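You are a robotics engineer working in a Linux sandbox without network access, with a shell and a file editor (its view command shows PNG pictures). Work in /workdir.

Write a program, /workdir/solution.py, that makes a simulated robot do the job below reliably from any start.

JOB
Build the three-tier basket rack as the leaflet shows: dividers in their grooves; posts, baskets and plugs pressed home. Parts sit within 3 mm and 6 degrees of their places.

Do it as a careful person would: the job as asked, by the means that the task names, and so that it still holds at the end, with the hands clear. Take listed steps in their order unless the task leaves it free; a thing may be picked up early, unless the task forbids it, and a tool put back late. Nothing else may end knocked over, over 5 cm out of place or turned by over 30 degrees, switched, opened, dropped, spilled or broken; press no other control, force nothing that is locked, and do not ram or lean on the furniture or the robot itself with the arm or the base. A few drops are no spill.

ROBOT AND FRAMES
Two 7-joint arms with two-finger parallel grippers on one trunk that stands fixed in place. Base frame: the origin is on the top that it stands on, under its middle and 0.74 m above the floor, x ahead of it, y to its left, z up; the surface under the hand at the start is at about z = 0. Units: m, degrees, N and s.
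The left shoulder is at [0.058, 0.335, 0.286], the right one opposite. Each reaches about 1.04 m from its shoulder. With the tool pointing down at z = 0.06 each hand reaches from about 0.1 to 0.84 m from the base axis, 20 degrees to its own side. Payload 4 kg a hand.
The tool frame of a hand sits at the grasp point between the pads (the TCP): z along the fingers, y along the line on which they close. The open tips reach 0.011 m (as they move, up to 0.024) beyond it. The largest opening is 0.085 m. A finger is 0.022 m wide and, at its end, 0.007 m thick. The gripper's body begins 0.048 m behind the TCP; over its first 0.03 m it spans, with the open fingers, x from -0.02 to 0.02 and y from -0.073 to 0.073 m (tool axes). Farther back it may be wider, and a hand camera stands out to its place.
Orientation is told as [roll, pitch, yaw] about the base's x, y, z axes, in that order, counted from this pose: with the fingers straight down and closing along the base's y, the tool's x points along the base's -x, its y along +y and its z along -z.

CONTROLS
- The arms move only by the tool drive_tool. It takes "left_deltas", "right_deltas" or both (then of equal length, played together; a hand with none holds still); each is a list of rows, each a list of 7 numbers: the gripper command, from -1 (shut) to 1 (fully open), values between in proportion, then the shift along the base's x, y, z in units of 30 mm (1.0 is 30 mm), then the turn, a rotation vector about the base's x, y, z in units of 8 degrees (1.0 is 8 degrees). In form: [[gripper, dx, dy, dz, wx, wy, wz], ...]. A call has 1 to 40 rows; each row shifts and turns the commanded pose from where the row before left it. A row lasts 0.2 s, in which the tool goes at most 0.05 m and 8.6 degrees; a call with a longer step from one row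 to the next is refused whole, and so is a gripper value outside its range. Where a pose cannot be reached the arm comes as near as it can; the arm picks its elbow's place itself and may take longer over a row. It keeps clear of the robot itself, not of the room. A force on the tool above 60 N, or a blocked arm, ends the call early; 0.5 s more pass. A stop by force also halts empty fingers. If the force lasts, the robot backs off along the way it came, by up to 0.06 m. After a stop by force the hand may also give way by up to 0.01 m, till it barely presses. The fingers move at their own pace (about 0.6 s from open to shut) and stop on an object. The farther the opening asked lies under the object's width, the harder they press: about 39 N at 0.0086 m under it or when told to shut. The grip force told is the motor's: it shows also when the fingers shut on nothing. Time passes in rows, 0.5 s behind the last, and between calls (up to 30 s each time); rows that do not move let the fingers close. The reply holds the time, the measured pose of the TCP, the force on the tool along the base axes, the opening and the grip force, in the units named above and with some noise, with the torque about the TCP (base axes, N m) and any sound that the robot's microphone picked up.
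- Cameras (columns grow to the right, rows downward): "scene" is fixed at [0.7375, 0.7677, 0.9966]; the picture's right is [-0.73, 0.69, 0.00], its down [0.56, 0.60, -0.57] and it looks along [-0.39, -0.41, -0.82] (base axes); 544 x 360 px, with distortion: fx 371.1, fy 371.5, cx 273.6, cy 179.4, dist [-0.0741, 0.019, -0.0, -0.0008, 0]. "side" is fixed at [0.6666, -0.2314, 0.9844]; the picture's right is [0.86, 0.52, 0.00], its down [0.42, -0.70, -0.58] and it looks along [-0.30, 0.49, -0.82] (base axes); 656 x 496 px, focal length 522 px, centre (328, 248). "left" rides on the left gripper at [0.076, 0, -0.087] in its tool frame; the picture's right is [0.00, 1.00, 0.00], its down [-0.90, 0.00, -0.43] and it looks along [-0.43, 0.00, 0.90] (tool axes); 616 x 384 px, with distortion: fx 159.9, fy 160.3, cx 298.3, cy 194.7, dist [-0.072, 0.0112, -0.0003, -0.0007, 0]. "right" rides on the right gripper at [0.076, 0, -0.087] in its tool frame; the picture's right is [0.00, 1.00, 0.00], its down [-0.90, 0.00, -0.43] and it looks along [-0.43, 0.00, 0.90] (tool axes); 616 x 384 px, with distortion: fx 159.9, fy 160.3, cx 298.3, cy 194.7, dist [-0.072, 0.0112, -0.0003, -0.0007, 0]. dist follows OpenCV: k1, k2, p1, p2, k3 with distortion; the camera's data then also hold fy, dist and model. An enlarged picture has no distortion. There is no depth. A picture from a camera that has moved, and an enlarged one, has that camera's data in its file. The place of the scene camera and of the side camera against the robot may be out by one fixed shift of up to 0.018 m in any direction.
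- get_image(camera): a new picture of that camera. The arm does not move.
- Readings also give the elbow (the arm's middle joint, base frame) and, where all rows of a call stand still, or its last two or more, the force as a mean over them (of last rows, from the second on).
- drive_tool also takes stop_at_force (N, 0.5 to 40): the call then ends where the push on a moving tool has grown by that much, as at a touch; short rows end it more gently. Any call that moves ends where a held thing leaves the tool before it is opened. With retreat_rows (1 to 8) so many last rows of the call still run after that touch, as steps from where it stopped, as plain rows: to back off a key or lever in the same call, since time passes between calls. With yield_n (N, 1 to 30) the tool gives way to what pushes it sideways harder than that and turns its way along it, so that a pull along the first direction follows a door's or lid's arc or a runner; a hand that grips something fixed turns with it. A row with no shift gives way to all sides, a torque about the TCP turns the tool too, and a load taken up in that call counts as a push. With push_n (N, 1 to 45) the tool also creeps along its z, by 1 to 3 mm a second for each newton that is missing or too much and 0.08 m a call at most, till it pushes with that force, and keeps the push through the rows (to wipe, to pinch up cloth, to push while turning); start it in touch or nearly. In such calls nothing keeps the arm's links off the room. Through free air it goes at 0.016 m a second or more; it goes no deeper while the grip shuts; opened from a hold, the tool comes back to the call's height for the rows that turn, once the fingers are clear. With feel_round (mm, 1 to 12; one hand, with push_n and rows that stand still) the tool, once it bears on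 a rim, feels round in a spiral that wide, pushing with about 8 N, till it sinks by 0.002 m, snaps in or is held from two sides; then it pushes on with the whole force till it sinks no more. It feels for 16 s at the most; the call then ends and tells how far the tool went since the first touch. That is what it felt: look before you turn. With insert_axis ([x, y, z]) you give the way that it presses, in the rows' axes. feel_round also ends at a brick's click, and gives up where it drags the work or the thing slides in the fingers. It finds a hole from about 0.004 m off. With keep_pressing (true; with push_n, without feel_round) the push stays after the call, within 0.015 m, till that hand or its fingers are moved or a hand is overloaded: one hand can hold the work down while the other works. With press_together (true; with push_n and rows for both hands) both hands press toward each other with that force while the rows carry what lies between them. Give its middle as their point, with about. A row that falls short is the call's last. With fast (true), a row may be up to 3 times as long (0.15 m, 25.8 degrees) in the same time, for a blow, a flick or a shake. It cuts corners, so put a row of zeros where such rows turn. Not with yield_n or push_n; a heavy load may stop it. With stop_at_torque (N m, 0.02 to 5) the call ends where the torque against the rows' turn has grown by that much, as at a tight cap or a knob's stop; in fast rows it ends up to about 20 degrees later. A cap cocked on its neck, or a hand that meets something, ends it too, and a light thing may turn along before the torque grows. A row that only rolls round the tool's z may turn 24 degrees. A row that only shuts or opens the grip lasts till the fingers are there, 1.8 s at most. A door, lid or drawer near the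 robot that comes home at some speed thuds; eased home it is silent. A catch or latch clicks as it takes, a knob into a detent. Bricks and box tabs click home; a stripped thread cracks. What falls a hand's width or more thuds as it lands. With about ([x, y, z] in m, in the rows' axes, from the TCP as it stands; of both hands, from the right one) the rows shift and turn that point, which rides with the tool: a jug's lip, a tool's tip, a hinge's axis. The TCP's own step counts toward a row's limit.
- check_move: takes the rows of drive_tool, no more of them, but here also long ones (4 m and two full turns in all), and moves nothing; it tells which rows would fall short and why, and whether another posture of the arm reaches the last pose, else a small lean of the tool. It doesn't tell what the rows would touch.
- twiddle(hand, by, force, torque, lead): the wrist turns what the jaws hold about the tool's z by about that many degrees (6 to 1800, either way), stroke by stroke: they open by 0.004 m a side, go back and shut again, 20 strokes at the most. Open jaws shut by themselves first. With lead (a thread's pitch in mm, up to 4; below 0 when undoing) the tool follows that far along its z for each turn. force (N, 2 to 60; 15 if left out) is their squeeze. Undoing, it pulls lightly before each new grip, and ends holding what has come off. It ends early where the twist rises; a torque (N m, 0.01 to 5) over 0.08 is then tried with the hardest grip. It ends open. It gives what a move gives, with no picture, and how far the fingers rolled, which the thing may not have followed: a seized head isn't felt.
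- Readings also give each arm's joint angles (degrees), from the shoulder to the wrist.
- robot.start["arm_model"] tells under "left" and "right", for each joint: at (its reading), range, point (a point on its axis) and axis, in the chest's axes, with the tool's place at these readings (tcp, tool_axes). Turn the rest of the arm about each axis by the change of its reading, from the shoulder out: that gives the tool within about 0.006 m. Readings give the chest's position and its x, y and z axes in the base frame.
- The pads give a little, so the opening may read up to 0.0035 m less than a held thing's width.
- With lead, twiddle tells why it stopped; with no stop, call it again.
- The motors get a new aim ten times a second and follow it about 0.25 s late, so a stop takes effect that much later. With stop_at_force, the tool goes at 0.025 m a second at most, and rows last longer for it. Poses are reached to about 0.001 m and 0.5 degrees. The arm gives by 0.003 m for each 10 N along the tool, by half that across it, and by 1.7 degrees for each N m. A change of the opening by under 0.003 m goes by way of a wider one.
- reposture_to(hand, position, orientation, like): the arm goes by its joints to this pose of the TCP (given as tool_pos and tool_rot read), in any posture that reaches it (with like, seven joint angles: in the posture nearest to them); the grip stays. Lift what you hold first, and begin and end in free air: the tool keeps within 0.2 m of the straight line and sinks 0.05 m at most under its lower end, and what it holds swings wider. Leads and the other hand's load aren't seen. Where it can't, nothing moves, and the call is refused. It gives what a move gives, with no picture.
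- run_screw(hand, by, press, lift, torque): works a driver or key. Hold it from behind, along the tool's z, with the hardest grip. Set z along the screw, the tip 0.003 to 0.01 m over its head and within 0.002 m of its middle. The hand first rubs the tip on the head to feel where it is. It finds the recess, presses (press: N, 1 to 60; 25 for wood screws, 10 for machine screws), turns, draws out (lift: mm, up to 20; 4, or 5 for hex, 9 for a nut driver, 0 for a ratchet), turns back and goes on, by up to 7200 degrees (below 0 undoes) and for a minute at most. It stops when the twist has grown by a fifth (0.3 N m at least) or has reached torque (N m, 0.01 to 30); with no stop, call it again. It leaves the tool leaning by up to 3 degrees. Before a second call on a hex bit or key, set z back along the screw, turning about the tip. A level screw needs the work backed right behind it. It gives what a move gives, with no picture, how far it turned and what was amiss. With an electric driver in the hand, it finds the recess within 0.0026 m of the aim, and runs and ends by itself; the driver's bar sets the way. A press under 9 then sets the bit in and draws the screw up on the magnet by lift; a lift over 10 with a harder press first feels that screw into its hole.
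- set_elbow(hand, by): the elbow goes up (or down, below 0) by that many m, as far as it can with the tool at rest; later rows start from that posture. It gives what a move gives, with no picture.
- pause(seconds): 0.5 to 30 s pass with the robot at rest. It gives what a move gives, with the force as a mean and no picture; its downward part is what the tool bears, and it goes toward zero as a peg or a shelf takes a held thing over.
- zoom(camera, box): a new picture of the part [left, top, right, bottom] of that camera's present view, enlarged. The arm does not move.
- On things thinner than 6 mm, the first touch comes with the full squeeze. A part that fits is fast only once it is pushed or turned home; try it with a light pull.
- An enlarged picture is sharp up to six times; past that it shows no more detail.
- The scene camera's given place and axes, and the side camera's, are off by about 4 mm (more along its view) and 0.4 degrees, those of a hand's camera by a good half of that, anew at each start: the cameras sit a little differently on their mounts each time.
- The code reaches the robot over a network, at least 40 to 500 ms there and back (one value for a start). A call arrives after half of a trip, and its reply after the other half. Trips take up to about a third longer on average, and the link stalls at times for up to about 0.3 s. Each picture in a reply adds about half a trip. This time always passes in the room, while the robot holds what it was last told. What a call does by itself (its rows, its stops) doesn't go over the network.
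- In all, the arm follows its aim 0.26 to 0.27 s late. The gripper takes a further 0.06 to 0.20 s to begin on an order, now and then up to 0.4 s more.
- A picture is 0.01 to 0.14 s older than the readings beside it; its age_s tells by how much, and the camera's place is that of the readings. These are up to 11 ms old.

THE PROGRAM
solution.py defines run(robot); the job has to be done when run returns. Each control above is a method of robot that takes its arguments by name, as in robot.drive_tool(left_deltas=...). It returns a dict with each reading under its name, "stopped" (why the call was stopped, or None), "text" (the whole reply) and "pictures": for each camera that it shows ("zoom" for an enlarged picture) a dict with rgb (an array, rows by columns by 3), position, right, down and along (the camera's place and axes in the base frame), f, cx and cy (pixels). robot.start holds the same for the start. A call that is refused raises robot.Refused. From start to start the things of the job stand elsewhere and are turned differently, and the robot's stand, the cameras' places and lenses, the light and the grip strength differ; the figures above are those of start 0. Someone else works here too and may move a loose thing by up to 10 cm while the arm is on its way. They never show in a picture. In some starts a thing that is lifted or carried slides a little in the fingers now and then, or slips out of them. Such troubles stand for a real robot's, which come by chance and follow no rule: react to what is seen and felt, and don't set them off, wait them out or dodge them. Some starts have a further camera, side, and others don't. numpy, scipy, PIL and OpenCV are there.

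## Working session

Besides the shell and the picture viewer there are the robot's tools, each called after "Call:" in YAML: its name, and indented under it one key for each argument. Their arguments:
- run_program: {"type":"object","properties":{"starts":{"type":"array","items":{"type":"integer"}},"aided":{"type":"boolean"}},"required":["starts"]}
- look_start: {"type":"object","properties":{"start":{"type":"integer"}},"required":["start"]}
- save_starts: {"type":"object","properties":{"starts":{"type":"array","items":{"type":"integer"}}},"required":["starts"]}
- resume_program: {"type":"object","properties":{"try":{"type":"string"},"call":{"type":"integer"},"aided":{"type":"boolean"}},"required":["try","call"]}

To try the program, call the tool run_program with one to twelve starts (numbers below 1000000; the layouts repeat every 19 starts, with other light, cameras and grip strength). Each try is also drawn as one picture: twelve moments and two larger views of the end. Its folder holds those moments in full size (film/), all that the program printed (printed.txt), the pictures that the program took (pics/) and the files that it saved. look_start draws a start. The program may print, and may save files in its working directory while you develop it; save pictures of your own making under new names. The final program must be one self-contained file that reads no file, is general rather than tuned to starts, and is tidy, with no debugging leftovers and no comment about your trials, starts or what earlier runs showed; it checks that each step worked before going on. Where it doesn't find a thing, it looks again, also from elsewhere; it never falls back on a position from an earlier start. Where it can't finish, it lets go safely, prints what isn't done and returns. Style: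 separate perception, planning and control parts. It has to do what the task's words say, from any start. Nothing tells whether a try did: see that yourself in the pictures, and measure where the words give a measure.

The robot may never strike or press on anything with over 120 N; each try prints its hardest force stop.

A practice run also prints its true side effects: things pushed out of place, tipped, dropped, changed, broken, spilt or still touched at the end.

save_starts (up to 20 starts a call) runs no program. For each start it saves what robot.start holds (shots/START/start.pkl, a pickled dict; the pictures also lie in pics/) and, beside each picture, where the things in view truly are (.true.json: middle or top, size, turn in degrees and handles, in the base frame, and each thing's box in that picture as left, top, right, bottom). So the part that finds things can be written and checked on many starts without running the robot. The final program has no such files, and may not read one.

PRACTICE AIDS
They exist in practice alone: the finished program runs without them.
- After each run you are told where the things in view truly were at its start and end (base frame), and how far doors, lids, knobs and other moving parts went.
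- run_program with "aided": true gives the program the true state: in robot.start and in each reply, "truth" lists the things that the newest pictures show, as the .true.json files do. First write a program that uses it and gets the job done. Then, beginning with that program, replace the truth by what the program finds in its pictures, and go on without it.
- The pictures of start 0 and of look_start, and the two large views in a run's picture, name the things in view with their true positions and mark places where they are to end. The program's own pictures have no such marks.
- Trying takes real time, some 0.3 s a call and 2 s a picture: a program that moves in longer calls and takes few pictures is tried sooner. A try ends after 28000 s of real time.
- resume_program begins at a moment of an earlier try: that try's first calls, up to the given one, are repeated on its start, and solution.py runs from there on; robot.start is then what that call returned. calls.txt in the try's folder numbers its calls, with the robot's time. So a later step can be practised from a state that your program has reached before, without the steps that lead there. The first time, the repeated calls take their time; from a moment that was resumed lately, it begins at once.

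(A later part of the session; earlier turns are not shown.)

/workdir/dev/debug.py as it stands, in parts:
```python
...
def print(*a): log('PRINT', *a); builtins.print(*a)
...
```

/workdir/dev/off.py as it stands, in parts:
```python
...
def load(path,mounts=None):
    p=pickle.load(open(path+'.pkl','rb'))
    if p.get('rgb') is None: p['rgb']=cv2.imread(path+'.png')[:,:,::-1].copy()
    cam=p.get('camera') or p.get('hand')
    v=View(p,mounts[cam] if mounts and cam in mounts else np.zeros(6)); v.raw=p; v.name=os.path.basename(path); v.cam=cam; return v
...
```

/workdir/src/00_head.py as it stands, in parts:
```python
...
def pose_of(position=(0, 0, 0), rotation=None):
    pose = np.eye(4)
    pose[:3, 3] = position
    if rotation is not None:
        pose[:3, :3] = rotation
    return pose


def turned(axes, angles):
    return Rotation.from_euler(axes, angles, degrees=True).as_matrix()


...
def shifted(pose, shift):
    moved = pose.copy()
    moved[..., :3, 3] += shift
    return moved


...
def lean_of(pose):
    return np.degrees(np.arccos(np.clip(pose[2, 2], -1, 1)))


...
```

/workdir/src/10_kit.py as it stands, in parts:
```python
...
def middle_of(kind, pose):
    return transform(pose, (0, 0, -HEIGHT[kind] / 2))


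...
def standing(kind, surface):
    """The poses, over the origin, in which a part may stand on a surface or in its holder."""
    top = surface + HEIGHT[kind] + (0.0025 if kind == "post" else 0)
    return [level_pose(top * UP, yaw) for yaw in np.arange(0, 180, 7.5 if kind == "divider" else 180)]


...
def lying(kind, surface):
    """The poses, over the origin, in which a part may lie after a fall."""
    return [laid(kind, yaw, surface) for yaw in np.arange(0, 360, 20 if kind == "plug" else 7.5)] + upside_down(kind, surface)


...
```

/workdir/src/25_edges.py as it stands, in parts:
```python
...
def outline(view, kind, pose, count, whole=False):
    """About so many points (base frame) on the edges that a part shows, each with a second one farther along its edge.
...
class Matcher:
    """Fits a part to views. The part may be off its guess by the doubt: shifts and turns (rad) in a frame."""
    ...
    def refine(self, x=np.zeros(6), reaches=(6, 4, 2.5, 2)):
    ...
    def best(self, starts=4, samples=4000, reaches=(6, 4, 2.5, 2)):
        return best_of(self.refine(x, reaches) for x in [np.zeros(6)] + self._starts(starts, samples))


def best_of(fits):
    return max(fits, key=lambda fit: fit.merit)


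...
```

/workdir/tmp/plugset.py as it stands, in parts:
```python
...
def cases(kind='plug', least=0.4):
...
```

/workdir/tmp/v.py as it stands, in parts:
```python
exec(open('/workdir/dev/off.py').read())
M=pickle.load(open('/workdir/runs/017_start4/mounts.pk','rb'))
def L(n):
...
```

View /workdir/tmp/m.png

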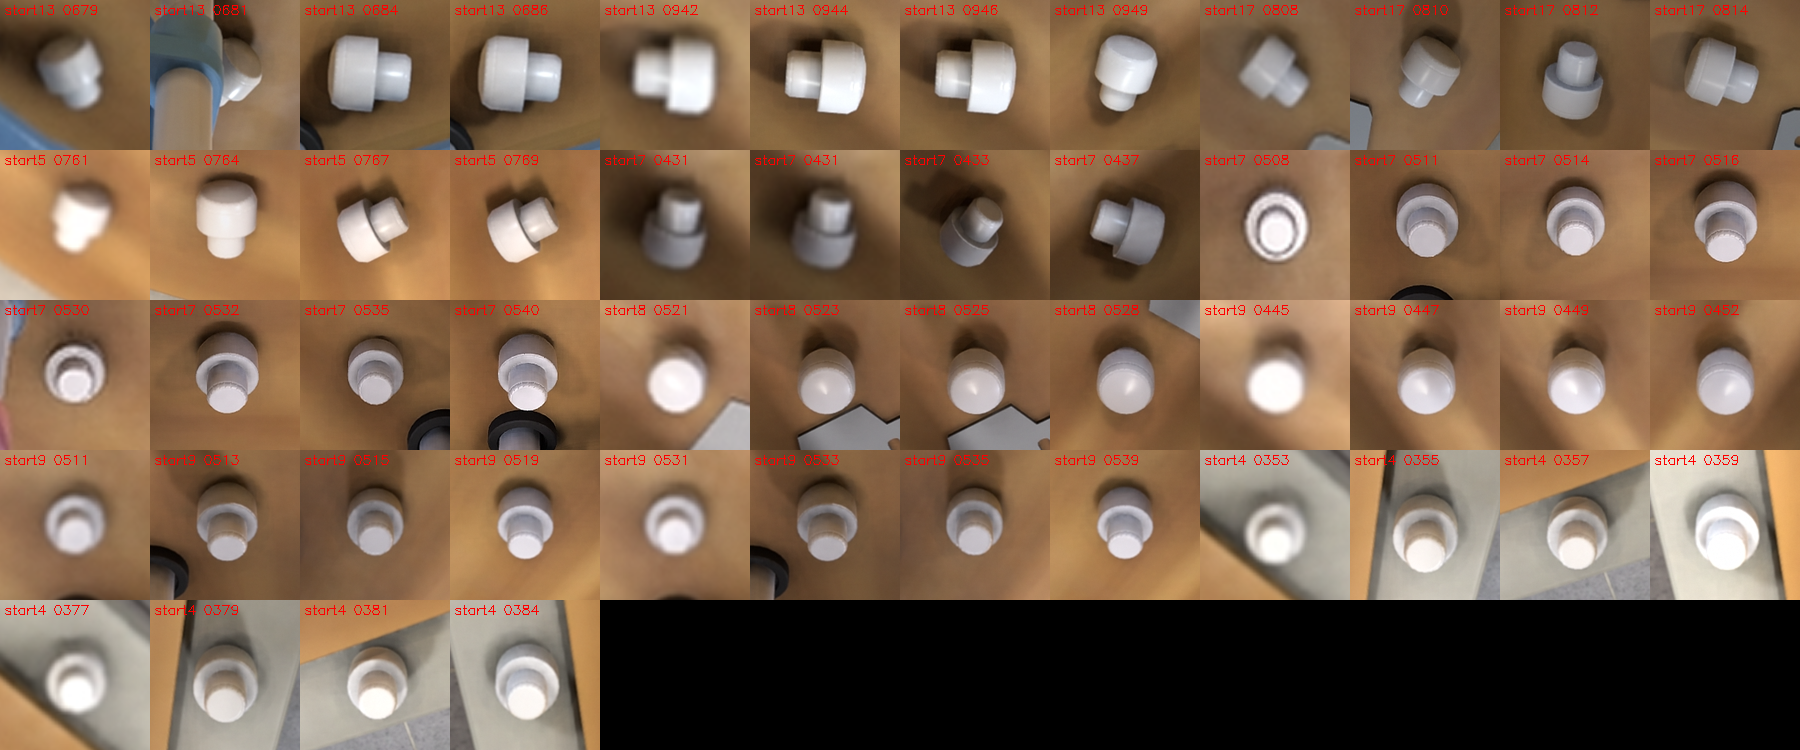

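```bash
cd /workdir && cat > tmp/plug2.py <<'E'
__name__='x'
exec(open('/workdir/tmp/plugset.py').read())
C=cases(); sel=[int(a) for a in sys.argv[1].split(',')]
for i in sel:
    name,zs,P,vs,mid,lean=C[i]; kind='plug'
    rough=P
    guesses=[rough, rough @ pose_of((0,0,-0.0117),turned('x',180))]+[shifted(stance, middle_of(kind, rough) - middle_of(kind, stance)) for stance in standing(kind, 0) + lying(kind, 0)[::2]]
    fits=[Matcher(vs,kind,g,(0.003,0.003,0.003,.15,.15,.15)).best(3) for g in guesses]
    line=f'{i} {name} was {lean_of(P):.0f}: '
    for lab,lo,hi in (('up',0,35),('lie',35,145),('head',145,181)):
        F=[f for f in fits if lo<=lean_of(f.pose)<hi]
        if not F: continue
        f=best_of(F)
        n=[len(outline(v,kind,f.pose,140)) for v in vs]
        own=[Matcher([v],kind,f.pose,(0.001,0.001,0.001,.02,.02,.02)).refine(reaches=(6,4,2.5,2)).support for v in vs[1:]]
        line+=f'| {lab} s={f.support:.2f} m={f.merit:.2f} n={np.mean(n):.0f} ev={(f.support-0.25)*np.mean(n):.0f} own={np.mean(own):.2f} evo={np.mean((np.array(own)-0.25)*n[1:]):.0f} '
    print(line,flush=True)
E
export OMP_NUM_THREADS=1; (python tmp/plug2.py 0,1,3,4,5,6,7,8,9,10 > tmp/p1.txt &  python tmp/plug2.py 12,14,15,16,17,20,21,22,23,24 > tmp/p2.txt; wait); cat tmp/p1.txt tmp/p2.txt
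```

```text
0 016_start13 was 88: | up s=0.19 m=0.18 n=96 ev=-6 own=0.15 evo=-10 | lie s=0.52 m=0.52 n=115 ev=32 own=0.53 evo=34 | head s=0.23 m=0.20 n=128 ev=-2 own=0.18 evo=-9 
1 016_start13 was 94: | up s=0.32 m=0.30 n=88 ev=6 own=0.28 evo=2 | lie s=0.61 m=0.61 n=119 ev=43 own=0.65 evo=47 | head s=0.22 m=0.19 n=124 ev=-3 own=0.20 evo=-6 
3 016_start17 was 1: | up s=0.76 m=0.76 n=90 ev=46 own=0.84 evo=54 | lie s=0.41 m=0.31 n=108 ev=17 own=0.44 evo=19 | head s=0.46 m=0.44 n=125 ev=26 own=0.51 evo=32 
4 016_start17 was 90: | up s=0.27 m=0.27 n=88 ev=2 own=0.29 evo=3 | lie s=0.63 m=0.63 n=118 ev=45 own=0.66 evo=48 | head s=0.18 m=0.17 n=125 ev=-9 own=0.20 evo=-6 
5 016_start4 was 1: | up s=0.65 m=0.65 n=91 ev=37 own=0.76 evo=48 | lie s=0.27 m=0.26 n=117 ev=2 own=0.22 evo=-3 | head s=0.40 m=0.38 n=123 ev=18 own=0.44 evo=24 
6 016_start5 was 82: | up s=0.30 m=0.29 n=90 ev=4 own=0.25 evo=0 | lie s=0.51 m=0.51 n=114 ev=29 own=0.57 evo=39 | head s=0.29 m=0.27 n=122 ev=5 own=0.24 evo=-1 
7 016_start5 was 1: | up s=0.79 m=0.79 n=90 ev=48 own=0.87 evo=57 | lie s=0.25 m=0.21 n=120 ev=-0 own=0.21 evo=-5 | head s=0.46 m=0.45 n=123 ev=26 own=0.50 evo=31 
8 016_start7 was 92: | up s=0.46 m=0.42 n=89 ev=19 own=0.41 evo=14 | lie s=0.60 m=0.60 n=121 ev=42 own=0.61 evo=44 | head s=0.27 m=0.24 n=121 ev=3 own=0.28 evo=3 
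9 016_start7 was 174: | up s=0.66 m=0.65 n=89 ev=36 own=0.83 evo=52 | lie s=0.30 m=0.25 n=114 ev=6 own=0.25 evo=-1 | head s=0.43 m=0.43 n=123 ev=22 own=0.49 evo=29 
10 016_start7 was 179: | up s=0.63 m=0.62 n=92 ev=35 own=0.65 evo=37 | lie s=0.32 m=0.29 n=112 ev=8 own=0.37 evo=12 | head s=0.71 m=0.71 n=128 ev=59 own=0.75 evo=62 
12 016_start7 was 180: | up s=0.55 m=0.54 n=96 ev=29 own=0.55 evo=30 | lie s=0.30 m=0.28 n=116 ev=6 own=0.34 evo=8 | head s=0.66 m=0.66 n=123 ev=51 own=0.73 evo=59 
14 016_start8 was 0: | up s=0.81 m=0.81 n=90 ev=50 own=0.84 evo=55 | lie s=0.45 m=0.33 n=107 ev=21 own=0.51 evo=25 | head s=0.48 m=0.46 n=128 ev=29 own=0.51 evo=32 
15 016_start9 was 179: | up s=0.55 m=0.54 n=94 ev=28 own=0.49 evo=24 | lie s=0.29 m=0.26 n=113 ev=5 own=0.22 evo=-4 | head s=0.64 m=0.64 n=124 ev=49 own=0.67 evo=51 
16 016_start9 was 1: | up s=0.77 m=0.77 n=90 ev=47 own=0.82 evo=52 | lie s=0.43 m=0.30 n=106 ev=19 own=0.46 evo=20 | head s=0.44 m=0.43 n=124 ev=24 own=0.47 evo=28 
17 016_start9 was 180: | up s=0.50 m=0.49 n=97 ev=25 own=0.47 evo=22 | lie s=0.31 m=0.26 n=110 ev=6 own=0.26 evo=1 | head s=0.66 m=0.66 n=122 ev=51 own=0.72 evo=58 
20 016_start9 was 179: | up s=0.49 m=0.48 n=97 ev=23 own=0.47 evo=22 | lie s=0.33 m=0.27 n=108 ev=8 own=0.28 evo=3 | head s=0.64 m=0.64 n=122 ev=48 own=0.70 evo=55 
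21 017_start4 was 2: | up s=0.58 m=0.58 n=86 ev=29 own=0.68 evo=37 | lie s=0.34 m=0.23 n=110 ev=10 own=0.32 evo=7 | head s=0.54 m=0.53 n=124 ev=36 own=0.75 evo=62 
22 017_start4 was 1: | up s=0.59 m=0.59 n=86 ev=29 own=0.69 evo=38 | lie s=0.34 m=0.23 n=110 ev=9 own=0.32 evo=8 | head s=0.59 m=0.58 n=123 ev=42 own=0.76 evo=63 
23 017_start4 was 1: | up s=0.62 m=0.62 n=86 ev=32 own=0.69 evo=38 | lie s=0.34 m=0.24 n=111 ev=10 own=0.32 evo=7 | head s=0.61 m=0.60 n=124 ev=45 own=0.76 evo=62 
24 017_start4 was 1: | up s=0.60 m=0.60 n=87 ev=30 own=0.69 evo=39 | lie s=0.30 m=0.22 n=112 ev=5 own=0.26 evo=1 | head s=0.59 m=0.57 n=123 ev=41 own=0.75 evo=61 
```

```bash
cd /workdir && dev/mm 4 0.6 runs/016_start7/c0{461,464,468,471}.png; dev/ev runs/016_start7 440 520
```

```text
447: plug: the fingers shut at 0 mm
456: plug: the plug is not where it was seen
471: @find plug [202.9 52.1 18.9] [-176.2 -4.6 179.9] (26.2s)
471: @choose_grasp ===== plug [0.2029 0.0521 0.0189] right hold 2.00 passing=True cost 2.16 (0.6s)
479: plug: the fingers shut at 0 mm
479: @choose_grasp ===== plug [0.2029 0.0521 0.0189] right hold 2.00 passing=True cost 2.20 (0.7s)
480: plug: the plug is not where it was seen
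480: GIVEN UP plug a step keeps failing
504: @DROP plug at [0.2414 0.1561 0.3307]
506: plug: the plug slipped from the fingers
516: @find plug [274.5 144.9 14.2] [ 179.3 -0.4 -178.7] (22.6s)
516: plug: the plug cannot be taken where it is thought to be
```

View /workdir/tmp/m.png

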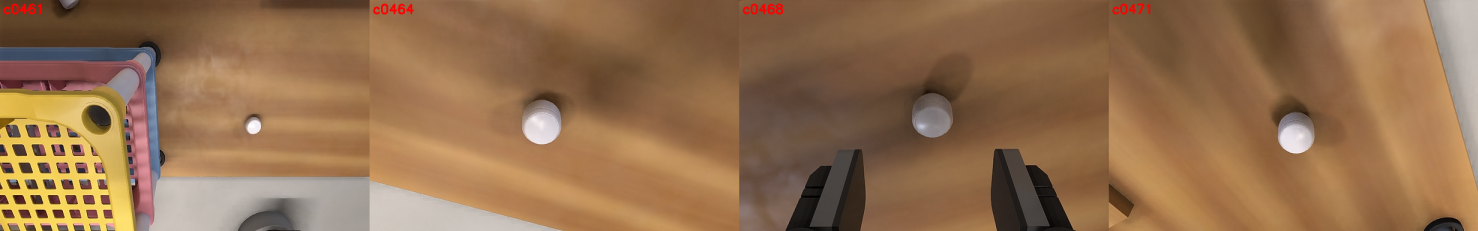

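```bash
cd /workdir && grep -H "@measure_posts\|@check_tier\|@press\|@inspect" runs/017*/log.txt | sed -E 's/runs\/017_//; s/\/log.txt: +/ /; s/\([0-9.]+s\)//; s/ +/ /g' | cut -c1-140 | awk '{k=$1; if(k!=p){print ""; printf "%s:", k; p=k}; $1=""; printf "%s", $0}' | cut -c1-1100
```

```text
start0: @measure_posts [ 0.5 -0.5 0. ] [ 0.1 -0.3 0. ] [0.1 0.6 0. ] [-0.4 0.1 0. ] @check_tier [ -0. -0.1 105. ] [0. 0. 0.1] @inspect basket off [1.3 2. ] @press height -0.6 @inspect basket off [1.2 2.1] @measure_posts [1.1 0.9 0. ] [1.4 0.6 0. ] [ 0.2 1. -0. ] [-0.3 0.7 -0. ] @check_tier [ -0.8 0.6 105. ] [ 0. 0. -0.3] @inspect basket off [0.5 0.7] @press height -0.3 @inspect basket off [0.6 1.5]
start1: @inspect post off [1.6 0.2] @measure_posts [-0.3 -0.7 0. ] [-0.3 -1. 0. ] [0. 0.5 0. ] [-1.6 0.4 0.2] @check_tier [ -0.2 0.5 105. ] [0. 0. 0.1] @inspect basket off [1.7 2.6] @press height -1.0 @inspect basket off [0.5 1.6] @inspect post off [0.8 0.4] @measure_posts [-0.1 0.8 0.4] [0.6 0.4 0. ] [ 0.5 0. -0. ] [-0.2 -0.8 0. ] @check_tier [ -0.1 0.2 105. ] [ 0. 0. -0.1] @inspect basket off [0.9 1.9] @press height -1.3 @inspect basket off [0.4 1. ]
start12: @measure_posts [-0.7 1.1 0. ] [-0.4 1. 0. ] [-0.7 1.2 0. ] [ 0.1 -0.3 -0. ] @check_tier [ 0.7 0.4 105. ] [0. 0. 0.1] @inspect basket off [5.4 3.9] @press height 0.1 @inspect basket off [5. 1.7] @inspect post off [0.7 0.9] @inspect post off [1.4 0.3] @measure_posts [ 1. -0.9 -0. ] [ 0.8 -0.1 0. ] [-0.5 0.5 -0.9] [ 0.3 1.3 -0.3] @check_tier [ -0.2 0.4 105. ] [ 0. 0. -0.1] @inspect basket off [0.7 2.9] @press height -0.5 @inspect basket off [0.4 1.7]
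start14: @measure_posts [-0. -0.3 0. ] [-0.1 -0.3 0. ] [0.4 1.4 0. ] [-0.5 0.1 0. ] @check_tier [ 0.2 0.1 105. ] [0. 0. 0.1] @inspect basket off [1.6 2.6] @press height -1.2 @inspect basket off [1.7 1.9] @measure_posts [0.6 0.5 0. ] [1.3 1.4 0. ] [-0.2 1.4 -0. ] [-0.2 1. -0. ] @check_tier [ -1.1 0.4 105. ] [ 0. 0. -0.2] @inspect basket off [0.5 1.4] @press height -1.3 @inspect basket off [0.9 1.6]
start16: @measure_posts [ 0.2 -0.3 0. ] [-0.3 -0. -0. ] [-0. 0.5 0. ] [-0.5 0.1 0. ] @check_tier [ 0.1 0.1 105. ] [0. 0. 0.] @measure_posts [0.6 0.7 0. ] [ 0.5 0.6 -0. ] [0.3 1. 0.1] [ 0.8 0. -0. ] @check_tier [ 0.6 -0.6 105. ] [0. 0. 0.1] @inspect post off [7.6 1.9] @measure_posts [ 1.8 -4.5 0. ] [ 3.1 -6.9 1.6] [ 0.1 -1.5 -0. ] [ 0.8 -0.1 -0. ] @inspect post off [6.6 1.9] @inspect post off [7.2 1. ] @inspect post off [7.1 3.3] @inspect post off [7.8 4.7] @inspect None
start17: @measure_posts [-0.3 1.8 0. ] [-0.9 1.9 0. ] [-1. 1.6 0.1] [0.4 0.2 0. ] @check_tier [ 1.4 0.5 105. ] [0. 0. 0.] @inspect basket off [0.9 2.6] @press height -0.5 @inspect basket off [0.9 1.8] @measure_posts [0. 0.2 0. ] [0.6 0.1 0. ] [ 0.6 0.5 -0. ] [-0.3 -0.1 -0. ] @check_tier [ -0.2 0.2 105. ] [ 0. 0. -0.1] @inspect basket off [3.3 2.5] @press height -0.8 @inspect basket off [2.9 1.2]
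start18: @measure_posts [ 0.5 -0.2 0. ] [-0.1 -0.1 0. ] [-0.1 -0.1 0. ] [-0.4 0.1 0. ] @check_tier [ -0.1 0. 105. ] [0. 0. 0.1] @measure_posts [-0.3 1.2 0. ] [-0.9 1.2 0. ] [-0.1 0.9 0. ] [ 0.2 0. -0. ] @check_tier [ 0.8 0.3 105. ] [ 0. 0. -0.1] @inspect basket off [1.9 3.3] @press height -1.2 @inspect basket off [2. 2.2] @measure_posts [0.9 0.8 0. ] [1. 1.7 0. ] [-0.1 1.4 -0. ] [ 0.3 1. -0. ] @check_tier [ -1.2 0.6 105. ] [ 0. 0. -0.1] @inspect basket off [0.2 1. ] @press height -1.2 @inspect basket off [0.3 1.2]
start2: @measure_posts [ 0.2 -0.2 0. ] [-0.1 -0.3 0. ] [0.1 0.8 0. ] [-0.3 0.1 0. ] @check_tier [ 0.1 0. 105. ] [0. 0. 0.1] @inspect basket off [1.5 1.5] @press height -0.4 @inspect basket off [1.4 4.4] @measure_posts [0.9 0.6 0. ] [1.2 0.3 0. ] [ 0.9 0.2 -0. ] [ 0.4 -0.5 0. ] @check_tier [ -0.2 0.9 105. ] [ 0. 0. -0.1] @inspect basket off [1. 2.6] @press height -0.2 @inspect basket off [0.6 1. ]
start3: @measure_posts [ 0.2 -0.3 0. ] [ 0.5 -0. -0. ] [0.2 0.7 0. ] [-0.2 0. 0. ] @check_tier [ 0.1 -0.2 105. ] [0. 0. 0.1] @inspect basket off [0.3 1.3] @press height -0.9 @inspect basket off [0.7 2. ] @measure_posts [ 1. 0.6 -0. ] [ 2. -0.4 0. ] [ 1.4 0.3 -0. ] [ 0.7 -0.4 0. ] @check_tier [ -0. 1.3 105. ] [ 0. 0. -0.2] @measure_posts [ 2. 1.1 -0. ] [2.9 1.9 0. ] [ 1.9 -0. -0. ] [ 1.4 -1.8 0. ] @check_tier [ -0.3 2. 105. ] [ 0. 0. -0.2] @measure_posts [0.1 0.5 0. ] [1.4 0.5 0. ] [ 0.5 0.2 -0. ] [ 0.5 -0.7 0. ] @check_tier [ -0.1 0.6 105. ] [ 0. 0. -0.1] @inspect basket off [0.7 0.9] @press height -0.9 @inspect basket off [0.7 1.3]
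start4: @measure_posts [-0. -1.5 0. ] [ 0.1 0.2 -0. ] [0.2 0.9 0. ] [-0.5 -0. 0. ] @check_tier [ -0.1 0. 105. ] [ 0. 0. -0.] @inspect basket off [3.2 3.3] @press height -0.8 @inspect basket off [3.5 3.6] @measure_posts [0.7 0.4 0. ] [2.3 1.3 0. ] [ 1.9 -0.3 -0. ] [ 0.8 -0.2 0. ] @check_tier [ -0.3 1.4 105. ] [0. 0. 0.] @inspect basket off [0.7 2.8] @press height -1.0 @inspect basket off [0.9 1.8] @inspect plug off [0.8 0.5] @press height 7.7 @inspect plug off [0.5 1. ]
start8: @measure_posts [0. 0.7 0. ] [ 0.3 1. -0. ] [-0.3 0.6 0. ] [0.8 0.6 0. ] @check_tier [ 0.7 -0.2 105. ] [ 0. 0. -0.] @inspect basket off [2.2 1.6] @press height -1.1 @inspect basket off [1.6 3.7] @inspect post off [4.5 1.5] @press height -0.9 @inspect post off [2.2 0.7] @measure_posts [1. 0.9 0. ] [1.5 0.8 0. ] [-0.1 0.4 -0. ] [-0.4 -0.2 -0. ] @check_tier [ -0.5 0.5 105. ] [ 0. 0. -0.3] @inspect basket off [0.5 3. ] @press height -1.1 @inspect basket off [0.8 1.8]
start9: @measure_posts [ 0.1 -0.9 0. ] [ 0.1 -0.4 0. ] [0. 0.3 0. ] [-0.3 0.4 0. ] @check_tier [ -0.2 0. 105. ] [0. 0. 0.] @inspect basket off [1.1 3.5] @press height -1.0 @inspect basket off [0.9 1.3] @measure_posts [0.5 0.5 0. ] [1.3 0.9 0. ] [ 1.3 0.3 -0. ] [0.5 0.2 0. ] @check_tier [ -0.5 0.9 105. ] [0. 0. 0.] @inspect basket off [3.1 3.1] @press height -1.2 @inspect basket off [2.8 1.9]
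```

```bash
cd /workdir && cat > tmp/endtruth.py <<'E'
import glob,pickle,sys,numpy as np
np.set_printoptions(suppress=True,precision=1,linewidth=200)
for d in sorted(glob.glob('/workdir/runs/'+sys.argv[1])):
    fs=sorted(glob.glob(d+'/c*.pkl'))
    T=None
    for f in fs[::-1]:
        T=pickle.load(open(f,'rb'))['readings'].get('truth')
        if T and any('yellow' in t['name'] for t in T) and any('pink' in t['name'] for t in T): break
    if not T: continue
    o=np.array([0.268 if d.endswith('start12') else 0.218,0.3,0])
    s=d.split('/')[-1][4:]+' '+f[-9:-4]
    for t in sorted(T,key=lambda t:t['centre'][2]):
        c=np.array(t['centre'])-o
        if 'basket' in t['name']: s+=f" | {t['name'].split()[0]} {(c*1000)} y{t['yaw']:.1f} t{t['tilt']:.1f}"
        elif 'post' in t['name'] and c[2]>0.09:
            s+=f" p{((c[:2]-np.sign(c[:2])*(0.066,0.11))*1000)}t{t['tilt']:.0f}"
    print(s.replace('  ',' ').replace('[ ','['))
E
python tmp/endtruth.py '017*'; python tmp/endtruth.py '01[3-5]*'
```

```text
start0 c0273 p[2. -0.]t0 p[2. -0.]t0 p[1. 0.]t0 p[1. 1.]t0 | pink [1.  0. 153.] y90.0 t0.0 p[2. 1.]t0 p[2. -0.]t0 p[1. 1.]t0 p[1. 0.]t0 | yellow [1.  0. 258.] y-90.0 t0.0
start1 c0302 p[0. -1.]t0 p[0. -1.]t0 p[-0. -1.]t0 p[-0. -1.]t0 | pink [0. -1. 153.] y-90.0 t0.0 p[0. -1.]t0 p[-0. -1.]t0 p[0. -1.]t0 p[-0. -1.]t0 | yellow [0. -1. 258.] y90.0 t0.0
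start12 c0292 p[0. -1.]t0 p[0. -1.]t0 p[0. -1.]t0 p[0. -1.]t0 | pink [0. -1. 153.] y-90.0 t0.0 p[0. -1.]t0 p[0. -1.]t0 p[0. -1.]t0 p[0. -1.]t0 | yellow [0. -1. 258.] y-90.0 t0.0
start14 c0281 p[1. -0.]t0 p[0. 0.]t0 p[-0. -1.]t0 p[1. -1.]t0 | pink [0. -1. 153.] y-90.0 t0.0 p[0. -1.]t0 p[-0. -1.]t0 p[0. -1.]t0 p[-0. -1.]t0 | yellow [0. -1. 258.] y-90.0 t0.0
start16 c0634 | pink [19. -326.  36.] y89.0 t0.0 | yellow [0. 305. 36.] y90.0 t0.0 p[1. -2.]t2 p[2. -3.]t3 p[2. -0.]t1 p[8. -4.]t9
start17 c0246 p[1. -0.]t0 p[1. 0.]t0 p[1. 0.]t0 p[1. -0.]t0 | pink [1.  0. 153.] y-90.0 t0.0 p[1. -0.]t0 p[1. 1.]t0 p[2. 0.]t1 p[2. 1.]t1 | yellow [1.  0. 258.] y-89.0 t0.0
start18 c0251 p[0. -0.]t0 p[-0. -0.]t0 p[-1. 0.]t0 p[-1. 0.]t0 | pink [0.  0. 153.] y90.0 t0.0 p[0. -0.]t0 p[-0. -0.]t0 p[-1. 0.]t0 p[-1. 0.]t0 | yellow [0.  0. 258.] y-90.0 t0.0
start2 c0301 p[1. 1.]t0 p[1. -0.]t0 p[1. 0.]t0 p[1. 1.]t0 | pink [1.  1. 153.] y-90.0 t0.0 p[1. 1.]t0 p[1. 1.]t0 p[1. 1.]t0 p[1. 0.]t0 | yellow [1.  1. 258.] y-90.0 t0.0
start3 c0530 p[2. -0.]t0 p[1. 0.]t0 p[1. 0.]t0 p[2. -0.]t0 | pink [1.  0. 153.] y90.0 t0.0 p[2. -0.]t0 p[1. -0.]t0 p[2. 0.]t0 p[2. 0.]t0 | yellow [1.  0. 258.] y-90.0 t0.0
start4 c0407 p[0. -0.]t0 p[-1. 0.]t0 p[-0. -0.]t0 p[0. 0.]t0 | pink [0.  0. 153.] y90.0 t0.0 p[0. -0.]t0 p[-0. -0.]t0 p[0. 0.]t0 p[-0. 0.]t0 | yellow [0.  0. 258.] y-90.0 t0.0
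start8 c0273 p[-1. 0.]t0 p[-1. -1.]t0 p[1. -1.]t0 p[1. -0.]t0 | pink [0. -1. 153.] y-91.0 t0.0 p[1. -0.]t0 p[1. -2.]t0 p[-1. 0.]t0 p[-1. -2.]t0 | yellow [0. -1. 258.] y-91.0 t0.0
start9 c0314 p[0. -1.]t0 p[-0. -1.]t0 p[-0. -1.]t0 p[0. -1.]t0 | pink [0. -1. 153.] y-90.0 t0.0 p[0. -1.]t0 p[-0. -1.]t0 p[0. -1.]t0 p[-0. -1.]t0 | yellow [0. -1. 258.] y-90.0 t0.0
start0 c0208 | yellow [0. 305. 36.] y90.0 t0.0 p[-0. -0.]t0 p[0. -0.]t0 p[-0. 0.]t0 p[0. 0.]t0 | pink [0.  0. 153.] y90.0 t0.0
start1 c0209 | yellow [1. 333. 36.] y-89.0 t0.0 p[-1. -0.]t0 p[-1. -1.]t0 p[-1. -1.]t0 p[-1. -1.]t0 | pink [-1. -1. 153.] y-90.0 t0.0
start10 c0197 | yellow [0. 305. 36.] y90.0 t0.0 p[-1. -0.]t0 p[-1. -0.]t0 p[0. 0.]t0 p[-0. 0.]t0 | pink [-1.  0. 153.] y90.0 t0.0
start11 c0081 | pink [-29. -279.  36.] y-115.0 t0.0 | yellow [0. 305. 36.] y90.0 t0.0 p[-1. 1.]t0 p[-0. 1.]t0
start2 c0203 | pink [-12. -293.  36.] y-107.0 t0.0 | yellow [0. 305. 36.] y90.0 t0.0 p[1. 1.]t0 p[-0. -0.]t2 p[0. 1.]t0 p[-0. 0.]t0
start9 c0209 | yellow [0. 305. 36.] y90.0 t0.0 p[1. -0.]t1 p[3. -1.]t2 p[1. -1.]t0 p[2. -3.]t4 | pink [17. -3. 156.] y93.0 t4.0
start1 c0350 | yellow [1. 333. 36.] y-89.0 t0.0 p[0. -0.]t0 p[0. 0.]t0 p[-0. -0.]t0 p[-0. 0.]t0 | pink [0.  0. 153.] y-90.0 t0.0
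start3 c0452 p[1. -1.]t0 p[1. -1.]t0 p[1. -1.]t0 p[1. -1.]t0 | pink [1. -1. 153.] y90.0 t0.0 p[1. -1.]t0 p[1. -1.]t0 p[1. -1.]t0 p[1. -1.]t0 | yellow [1. -1. 258.] y90.0 t0.0
```

```bash
cd /workdir && grep -v "repos err\|drive g=\|TRUE\|@search" runs/017_start12/log.txt | cut -c1-190 | sed -n '/@_calibrate/,$p' | grep -v "^    " | head -150
```

```text
  @_calibrate [268.9 300.   71.8] [-0.  -0.  89.6] [array([ 4.26,  1.79, -0.9 ,  0.35, -0.27,  0.1 ]), array([-0.22,  0.28,  2.36,  0.11,  0.12,  0.17])] (4.3s)
#46 zoom right _sweep
#48 zoom right _sweep
#52 zoom left _sweep
#54 zoom left _sweep
  @survey 
  @choose_grasp ===== post [ 0.4007 -0.014   0.1195] left hold 0.16 passing=False cost 1.41 (1.3s)
#58 zoom left confirm
  @confirm True [401.  -11.7 119.6] [0. 0. 0.] (0.3s)
#66 zoom left measure_load
  @best post 0.25 [334.9 190.1 236.6] [ -0.3   0.6 119.8] d=[-0.3 -0.4  0.1] [-0.1  0.4  0. ] foot=[ 1.  -0.6  0.1] (0.2s)
#67 zoom left bring
  @sight_basket blue 36 [269.2 300.9  71.8] [-0.  -0.  89.5] d=[ 0.9 -0.3  0. ] [ 0.  -0.  -0.1] (0.2s)
  @bring seat [334.3 190.4 164.8] [ -0.   -0.  119.5] (1.0s)
  @entered post True touch [-0.3 -0.1  6.8] then [ 0.6 -0.5  0.5]
  @choose_grasp ===== post [0.4011 0.032  0.1195] left hold 0.16 passing=False cost 1.47 (1.0s)
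#74 zoom left confirm
  @confirm True [400.1  34.3 119.6] [0. 0. 0.] (0.2s)
#81 zoom left measure_load
  @best post 0.76 [336.6 411.  236.8] [ -0.1   0.  134.5] d=[-0.3 -0.5  0.1] [-0.1 -0.2  0. ] foot=[0.4 0.5 0.1] (0.3s)
#82 zoom left bring
  @sight_basket blue 112 [268.1 300.9  71.9] [-0.   0.  89.6] d=[-0.   1.1  0.1] [0.  0.1 0.1] (0.2s)
  @bring seat [334.8 410.6 164.8] [  0.    0.  134.6] (1.1s)
  @entered post True touch [-1.  -0.3  6.6] then [ 0.2 -0.4  0.2]
  @choose_grasp ===== post [ 0.4004 -0.06    0.1195] left hold 0.16 passing=False cost 1.95 (2.0s)
#90 zoom left confirm
  @confirm True [401.  -57.7 119.6] [0. 0. 0.] (0.3s)
#96 zoom left measure_load
  @best post 0.38 [202.2 191.3 237.2] [ -0.1   0.1 134.8] d=[-0.7 -0.4  0.5] [-0.1  0.1  0. ] foot=[ 1.  -0.2  0.5] (0.3s)
#97 zoom left bring
  @sight_basket blue 110 [270.1 300.1  71.8] [-0.   0.1 89.6] d=[-0.9 -2.  -0.1] [-0.  0. -0.] (0.2s)
  @bring seat [203.4 190.6 164.9] [  0.    0.1 134.6] (0.7s)
  @entered post False touch [ 1.2  0.3 11.8] then [ 1.4  0.2 11.3]
PRINT post on the blue basket: the post did not go in
#104 zoom left measure_load
#106 zoom right _side_view
  @best post 0.43 [205.4 189.1 237.6] [ -0.   -0.2 134.7] d=[-2.9 -0.4  0.6] [-0.  -0.2  0. ] foot=[ 2.1 -1.5  0.6] (0.5s)
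#107 zoom left bring
  @sight_basket blue 111 [270.  300.1  71.7] [-0.   0.1 89.6] d=[-0.   0.  -0.1] [-0.  0.  0.] (0.2s)
  @bring seat [203.3 190.6 164.9] [  0.1   0.1 134.6] (1.2s)
  @entered post True touch [-0.7  0.2  6.8] then [0.2 0.7 1.4]
  @choose_grasp ===== post [ 0.3999 -0.1047  0.1195] right hold 0.48 passing=False cost 2.11 (3.9s)
#117 zoom right confirm
  @confirm True [ 401.2 -104.5  119.2] [0. 0. 0.] (0.2s)
#125 zoom right measure_load
  @best post 0.52 [205.7 410.1 237.1] [ -0.2  -0.2 104.6] d=[-0.7 -0.8  0.6] [-0.1 -0.1  0. ] foot=[ 1.1 -0.3  0.6] (0.2s)
#126 zoom right bring
  @sight_basket blue 67 [269.1 301.7  71.6] [-0.   0.1 89.7] d=[ 1.6  1.  -0.1] [0.  0.  0.1] (0.1s)
  @bring seat [203.6 412.2 164.4] [  0.    0.1 104.7] (1.4s)
  @entered post True touch [-0.7 -0.1  8. ] then [-0.6 -0.2  0.6]
  @choose_grasp ===== pink basket [0.2078 0.0092 0.06  ] left hold 0.00 passing=False cost 1.20 (2.9s)
#136 zoom left measure_posts
  @sight_basket blue 99 [269.8 301.2  71.7] [-0.   0.1 89.5] d=[-0.5 -0.8  0. ] [ 0.  -0.  -0.2] (0.2s)
  @best post 0.73 [334.2 191.8 164.8] [-0.1  0.3 89.5] d=[1.1 0.7 0. ] [-0.1  0.2 -0. ] foot=[-0.5  0.7  0. ] (0.5s)
  @best post 0.47 [202.5 192.9 164.8] [-0.1  0.4 89.5] d=[1.  0.4 0. ] [-0.1  0.3 -0. ] foot=[-0.2  0.4  0. ] (0.4s)
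  @best post 0.69 [336.1 412.  164.5] [-0.2  0.4 89.5] d=[1.2 0.7 0. ] [-0.2  0.3 -0. ] foot=[-0.3  0.6  0. ] (0.4s)
  @best post 0.53 [204.9 411.6 164.5] [ 0.  -0.  89.5] d=[-0.3 -0.1 -0. ] [ 0.  -0.1 -0. ] foot=[ 0.  -0.1 -0. ] (0.4s)
  @measure_posts [-0.7  1.1  0. ] [-0.4  1.   0. ] [-0.7  1.2  0. ] [ 0.1 -0.3 -0. ] (3.5s)
  @check_tier [  0.7   0.4 105. ] [0.  0.  0.1] (3.6s)
#140 zoom left confirm
  @sight_basket pink 93 [206.4  10.5  60.3] [  0.1   0.2 101.3] d=[1.6 1.1 0.3] [ 0.1  0.2 -0.1] (0.1s)
  @rim_agrees True (0.0s)
  @confirm True [206.4  10.5  60. ] [  0.    0.  101.3] (0.2s)
#147 zoom left measure_load
  @sight_basket pink 79 [270.5 302.9 240.4] [  1.2  -0.1 -90.8] d=[-1.2  1.4 -1.2] [ 1.3 -0.1 -0.7] (0.2s)
  @bring seat [269.4 302.1 176.7] [  0.   -0.1 -90.5] (0.7s)
  @X ===== trial W3 [-1.2 -2.8  0. ]
#150 zoom left measure_load
  @sight_basket pink 65 [268.6 298.2 187.1] [  0.3   0.  -90. ] d=[0.7 0.1 0.5] [0.1 0.1 0.5] (0.1s)
  @X push tool-based [-0.9 -3.2 10. ] heights [10.3 11.   9.9 10.6] xy [-0.9 -3.9] snaps 4
#152 zoom left measure_load
  @sight_basket pink 59 [268.6 298.8 186.9] [  0.1  -0.1 -89.9] d=[-0.1  0.1 -0.2] [-0.1 -0.1  0.1] (0.2s)
  @X circle 1.5 tool-based [-0.9 -3.4 10.4] heights [10.2 10.5 10.1 10.4] xy [-0.8 -3.2] snaps 4
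#154 zoom left measure_load
  @sight_basket pink 63 [269.3 298.9 187.1] [  0.1   0.  -89.9] d=[-0.   0.1  0. ] [ 0.2 -0.   0. ] (0.2s)
  @X circle 2.5 tool-based [-0.2 -3.3 10.4] heights [10.5 10.6 10.2 10.3] xy [-0.1 -3.2] snaps 4
#156 zoom left measure_load
  @sight_basket pink 69 [268.4 298.3 181.8] [  0.4  -0.  -90. ] d=[ 0.2 -0.1 -0.2] [-0.  -0.  -0.1] (0.1s)
  @X circle 3.5 tool-based [-1.  -3.5  5.4] heights [4.9 5.7 4.7 5.5] xy [-1.  -3.8] snaps 4
  @X RESULT W3 offset ok
#160 zoom left inspect
  @sight_basket pink 71 [267.5 298.  178.9] [  0.6  -0.6 -90. ] d=[ 4.1 -1.9  2.2] [ 0.6 -0.5  0.5] (0.2s)
  @inspect basket off [5.4 3.9] (0.4s)
  @press height 0.1 (0.4s)
#167 zoom left inspect
  @sight_basket pink 70 [268.4 298.  177.6] [  0.2  -0.4 -90. ] d=[ 4.1 -0.9  0.9] [ 0.2 -0.3  0.5] (0.1s)
  @inspect basket off [5.  1.7] (0.3s)
  @choose_grasp ===== post [0.4657 0.0327 0.1195] left hold 0.16 passing=False cost 1.31 (1.2s)
#170 zoom left confirm
  @confirm True [465.9  34.3 119.5] [0. 0. 0.] (0.3s)
#176 zoom left measure_load
  @best post 0.23 [333.4 187.9 341.9] [  0.1   0.5 134.7] d=[-0.2 -0.2  0.2] [-0.   0.3  0. ] foot=[ 0.8 -0.3  0.2] (0.2s)
#177 zoom left bring
  @sight_basket pink 53 [268.7 297.9 176.7] [  0.   -0.1 -90. ] d=[0.1 0.3 0. ] [0.  0.  0.4] (0.1s)
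  @bring seat [334.6 187.9 269.8] [  0.    0.1 135. ] (0.7s)
  @entered post True touch [-0.1  0.4  6.3] then [ 1.4 -0.2  0.3]
  @choose_grasp ===== post [ 0.4657 -0.0145  0.1195] left hold 0.16 passing=False cost 1.55 (1.3s)
#186 zoom left confirm
  @confirm True [465.7 -11.3 119.5] [0. 0. 0.] (0.4s)
#192 zoom left measure_load
  @best post 0.34 [203.2 188.2 341.6] [  0.1   0.4 119.7] d=[-0.3 -0.6  0.2] [-0.1  0.4  0. ] foot=[ 1.2 -0.4  0.2] (0.2s)
#193 zoom left bring
  @sight_basket pink 98 [269.6 298.  176.8] [  0.    0.  -89.9] d=[-0.1  0.9  0.1] [0.  0.1 0.2] (0.1s)
  @bring seat [203.8 187.9 269.7] [ -0.   -0.  120.1] (0.6s)
  @entered post True touch [-0.3 -0.6  6.1] then [-0.6 -0.7  0.1]
  @choose_grasp ===== post [ 0.465  -0.0593  0.1195] left hold 0.16 passing=False cost 1.68 (2.6s)
#201 zoom left confirm
  @confirm True [466.  -57.5 119.7] [0. 0. 0.] (0.2s)
#208 zoom left measure_load
  @best post 0.71 [335.9 408.4 342.5] [ -0.    0.5 120. ] d=[-0.6 -0.6  0.3] [-0.1  0.4  0. ] foot=[ 1.3 -0.7  0.3] (0.2s)
#209 zoom left bring
  @sight_basket pink 49 [268.7 298.6 176.8] [  0.   -0.  -89.6] d=[-0.6 -0.9  0.1] [-0.  -0.   0.2] (0.2s)
  @bring seat [334.  409.  269.8] [  0.    0.  120.4] (1.0s)
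  @entered post True touch [0.5 0.5 6.3] then [1.9 0.  0.3]
  @choose_grasp ===== post [ 0.4653 -0.1065  0.1195] left hold 0.16 passing=False cost 1.81 (3.9s)
#218 zoom left confirm
  @confirm True [ 466.5 -104.5  119.5] [0. 0. 0.] (0.2s)
  @route 1 (4.8s)
#225 zoom left measure_load
  @best post 0.50 [202.4 409.  341.6] [  0.1   0.3 135.4] d=[-0.3 -0.6  0.3] [-0.1  0.6  0. ] foot=[ 1.5 -0.4  0.3] (0.3s)
#226 zoom left bring
  @sight_basket pink 67 [270.3 299.2 176.9] [  0.  -0. -90.] d=[-0.6  1.7  0.1] [-0.  -0.  -0.3] (0.1s)
  @bring seat [204.2 409.2 269.9] [  0.   0. 135.] (5.4s)
  @entered post False touch [-0.4 -0.3 12.6] then [-0.4 -0.4 11.3]
PRINT post on the pink basket: the post did not go in
#233 zoom left measure_load
#236 zoom right _side_view
  @best post 0.50 [206.3 408.  342.3] [  0.1   0.2 134.9] d=[-2.5 -0.4  0.6] [-0.1 -0.   0. ] foot=[ 2.2 -1.4  0.6] (0.5s)
#237 zoom left bring
  @sight_basket pink 75 [268.6 299.8 177.1] [ -0.   -0.  -89.9] d=[-0.6 -1.7  0.1] [-0.  -0.   0.1] (0.1s)
  @bring seat [202.4 409.8 270. ] [  0.    0.  135.1] (1.2s)
  @entered post True touch [-0.3 -0.8  6.6] then [ 1.  -0.4  0.6]
  @choose_grasp ===== yellow basket [0.2707 0.6054 0.06  ] left hold 0.00 passing=False cost 1.68 (2.3s)
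#249 zoom right measure_posts
  @sight_basket pink 17 [268.  299.9 177.1] [ -0.  -0. -90.] d=[-0.1 -0.6  0. ] [ 0.  -0.  -0.1] (0.2s)
  @best post 0.73 [203.  409.1 269.9] [ -0.3   0.4 -90. ] d=[ 0.9  1.  -0. ] [-0.3  0.5 -0. ] foot=[ 0.5 -0.1 -0. ] (0.4s)
  @best post 0.72 [334.8 409.8 270. ] [ -0.2  -0.  -90. ] d=[0.1 0.8 0. ] [-0.2  0.  -0. ] foot=[ 0.5 -0.1  0. ] (0.3s)
  @best post 0.00 [201.9 190.  270.1] [ -0.  -0. -90.] d=[0. 0. 0.] [-0.  0. -0.] foot=[0. 0. 0.] (0.0s)
#251 zoom right inspect
  @best post 0.79 [201.5 190.5 269.2] [  0.3  -0.6 -90. ] d=[-0.5 -0.5 -0.9] [ 0.3 -0.6 -0. ] foot=[ 0.1 -0.6 -0.9] (0.4s)
  @inspect post off [0.7 0.9] (0.8s)
  @best post 0.00 [333.9 190.  270.1] [ -0.  -0. -90.] d=[0. 0. 0.] [-0.  0. -0.] foot=[0. 0. 0.] (0.0s)
#253 zoom right inspect
  @best post 0.63 [334.2 191.3 269.8] [  0.3  -0.7 -90. ] d=[-1.3  0.3 -0.3] [ 0.3 -0.6 -0. ] foot=[ 0.8  0.2 -0.3] (0.4s)
  @inspect post off [1.4 0.3] (0.8s)
  @measure_posts [ 1.  -0.9 -0. ] [ 0.8 -0.1  0. ] [-0.5  0.5 -0.9] [ 0.3  1.3 -0.3] (3.6s)
  @check_tier [ -0.2   0.4 105. ] [ 0.   0.  -0.1] (3.7s)
#259 zoom left confirm
  @sight_basket yellow 97 [267.4 605.1  60.3] [-0.3 -0.4 89.6] d=[-0.3  3.3  0.3] [-0.3 -0.4 -0.2] (0.1s)
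  @rim_agrees True (0.0s)
```

```bash
cd /workdir && grep -h -A3 "@entered .* False" runs/01[567]*/log.txt | grep "drive" | grep "stop=8" | cut -c1-220 | head -20; grep -h -B3 -A3 "@entered post False" runs/017_start12/log.txt | cut -c1-220
```

```text
#289 t=765.9 l drive g=-1.00 d=[0.  0.  8.3] stop=8 -> [0.2858, 0.1887, 0.2626] [0.1, -9.7, 120.5] F[0.6, -0.1, -1.3] T[0.0, -0.03, -0.01] w=0.0164 
#240 t=714.8 l drive g=-1.00 d=[0. 0. 7.] stop=8 -> [0.3329, 0.3004, 0.1858] [0.9, -0.1, 89.7] F[0.9, -0.8, -0.9] T[0.01, -0.03, -0.01] w=0.0242 
#265 t=768.5 l drive g=-1.00 d=[0.  0.  7.5] stop=8 -> [0.3348, 0.3013, 0.1842] [0.9, -0.3, 90.0] F[-0.1, -0.6, 0.1] T[0.01, -0.03, 0.0] w=0.0244 
#395 t=1195.8 l drive g=-1.00 d=[0.  0.  8.6] stop=8 -> [0.3361, 0.3928, 0.2632] [0.2, 55.0, -90.3] F[0.5, -0.2, -0.6] T[0.0, -0.02, 0.0] w=0.0164 
#399 t=1202.0 l drive g=-1.00 d=[0.  0.  8.3] stop=8 -> [0.3389, 0.3926, 0.2636] [0.0, 55.3, -90.4] F[-0.2, -0.4, 0.4] T[0.02, 0.03, 0.03] w=0.0164 
#463 t=1359.7 l drive g=-1.00 d=[0.  0.  8.2] stop=8 -> [0.3321, 0.2987, 0.2908] [-1.2, -0.1, -90.3] F[-0.4, -0.1, -1.0] T[-0.02, 0.02, 0.03] w=0.0247 
#495 t=1438.7 l drive g=-1.00 d=[0.  0.  6.7] stop=8 -> [0.3289, 0.2995, 0.2889] [1.0, -0.1, 90.2] F[0.5, -0.6, 0.5] T[0.0, -0.06, 0.02] w=0.0245 
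#270 t=998.4 r drive g=-1.00 d=[0. 0. 7.] stop=8 -> [0.2866, 0.4134, 0.1567] [-0.1, -25.3, 89.7] F[-0.2, 0.2, 6.8] T[0.0, 0.01, 0.03] w=0.017 
#344 t=1170.0 l drive g=-1.00 d=[ 0.   0.  11.5] stop=8 -> [0.2839, 0.2999, 0.1854] [-0.7, -0.6, -90.2] F[0.2, -0.4, -0.4] T[0.02, -0.02, 0.04] w=0.0245 
#348 t=1173.6 l drive g=-1.00 d=[0.  0.  6.8] stop=8 -> [0.287, 0.2996, 0.1859] [-1.3, 1.8, -89.8] F[-0.1, 0.6, 0.3] T[-0.01, -0.03, 0.0] w=0.0245 
#352 t=1177.0 l drive g=-1.00 d=[0.  0.  6.6] stop=8 -> [0.2814, 0.2999, 0.1855] [-1.6, 1.6, -89.8] F[-1.8, -0.3, -0.9] T[-0.02, -0.05, 0.0] w=0.0245 
#356 t=1180.4 l drive g=-1.00 d=[0.  0.  6.8] stop=8 -> [0.2851, 0.3013, 0.1853] [-1.6, 1.6, -89.8] F[0.1, 0.2, -1.1] T[-0.01, -0.05, 0.01] w=0.0245 
#360 t=1183.8 l drive g=-1.00 d=[0.  0.  6.8] stop=8 -> [0.2831, 0.2978, 0.1854] [-1.6, 1.6, -89.8] F[0.7, 0.5, -1.7] T[0.0, -0.05, 0.02] w=0.0245 
#365 t=1188.1 l drive g=-1.00 d=[0.  0.  6.3] stop=8 -> [0.2831, 0.3023, 0.1853] [-2.0, 1.4, -89.9] F[-1.0, 0.4, -1.0] T[-0.06, -0.06, 0.0] w=0.0245 
#369 t=1192.0 l drive g=-1.00 d=[ 0.  0. 11.] stop=8 -> [0.2851, 0.2974, 0.1848] [-2.0, 1.4, -89.9] F[-0.5, -0.6, -0.4] T[0.0, -0.03, -0.01] w=0.0245 
#393 t=1236.7 l drive g=-1.00 d=[ 0.   0.  11.7] stop=8 -> [0.2848, 0.3012, 0.1847] [-1.1, -0.1, -90.2] F[0.9, -0.5, -1.0] T[0.01, -0.02, -0.02] w=0.0243 
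#781 t=3464.4 l drive g=-1.00 d=[0.  0.  8.3] stop=8 -> [0.2854, 0.1883, 0.3183] [0.1, 0.0, 29.9] F[-0.4, -0.2, -0.8] T[-0.02, -0.05, 0.01] w=0.0204 
#277 t=867.1 l drive g=-1.00 d=[ 0.  0. 26.] stop=8 -> [0.1443, 0.4225, 0.1646] [0.0, 41.3, 119.7] F[0.4, 0.6, 0.3] T[-0.01, -0.03, -0.05] w=0.0166 
#281 t=874.2 l drive g=-1.00 d=[ 0.   0.  25.7] stop=8 -> [0.1469, 0.4228, 0.1661] [-0.2, 41.6, 119.6] F[0.2, -0.3, -0.3] T[0.01, 0.02, 0.03] w=0.0166 
#285 t=881.3 l drive g=-1.00 d=[ 0.   0.  25.7] stop=8 -> [0.1418, 0.4227, 0.1651] [-0.2, 41.4, 119.5] F[-0.9, -0.1, 0.4] T[-0.03, -0.01, 0.03] w=0.0166 
#98 t=300.0 l repos err=[-0.2  0.2 -0.3] dq=0.3 -> [0.2032, 0.1907, 0.1618] [0.0, -10.0, 134.7] F[-0.6, -1.5, 0.0] T[-0.01, 0.01, -0.05] w=0.0162 
#99 t=301.5 l drive g=-1.00 d=[  0.   0. -27.] stop=4 -> [0.2046, 0.1909, 0.1549] [0.0, -10.1, 134.7] F[-0.3, 0.0, 1.3] T[0.03, 0.02, 0.02] w=0.0162 STOP:stopped in row 4 (left hand): the force on the tool changed by as 
#100 t=303.5 l drive g=-1.00 d=[0. 0. 0.] push=14 -> [0.2048, 0.1907, 0.1544] [0.0, -9.9, 134.7] F[-0.9, 0.5, 12.0] T[0.04, 0.01, -0.01] w=0.0162 
  @entered post False touch [ 1.2  0.3 11.8] then [ 1.4  0.2 11.3]
#101 t=304.7 l drive g=-1.00 d=[0.  0.  7.7] stop=8 -> [0.2051, 0.1916, 0.1571] [0.0, -10.0, 134.7] F[-0.2, 0.6, -0.5] T[-0.01, 0.0, -0.03] w=0.0162 
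#102 t=306.6 l drive g=-1.00 d=[ 0.  0. 53.]  -> [0.2039, 0.1916, 0.2099] [0.0, -10.0, 134.7] F[-0.5, -0.4, 0.3] T[0.01, 0.03, -0.03] w=0.0162 
PRINT post on the blue basket: the post did not go in
--
#227 t=592.1 l repos err=[ 0.  -0.1 -0.2] dq=0.6 -> [0.2041, 0.4093, 0.2685] [0.0, -9.9, 134.9] F[-0.1, 0.3, -1.6] T[-0.01, 0.01, -0.02] w=0.0165 
#228 t=593.6 l drive g=-1.00 d=[  0.   0. -27.] stop=4 -> [0.2037, 0.4091, 0.2623] [-0.1, -9.9, 134.9] F[0.3, 1.2, 1.3] T[-0.03, -0.03, 0.01] w=0.0165 STOP:stopped in row 4 (left hand): the force on the tool changed by a
#229 t=595.6 l drive g=-1.00 d=[0. 0. 0.] push=14 -> [0.2038, 0.409, 0.261] [-0.2, -9.8, 135.0] F[-0.4, -0.2, 12.7] T[0.03, -0.02, 0.01] w=0.0165 
  @entered post False touch [-0.4 -0.3 12.6] then [-0.4 -0.4 11.3]
#230 t=596.8 l drive g=-1.00 d=[0.  0.  7.7] stop=8 -> [0.2026, 0.4102, 0.2634] [-0.2, -9.8, 135.0] F[-0.6, 0.0, -0.1] T[0.02, -0.01, 0.01] w=0.0165 
#231 t=598.8 l drive g=-1.00 d=[ 0.  0. 53.]  -> [0.2037, 0.4095, 0.3169] [0.1, -9.8, 134.9] F[-0.7, -0.1, -0.1] T[-0.03, 0.0, -0.01] w=0.0165 
PRINT post on the pink basket: the post did not go in
```

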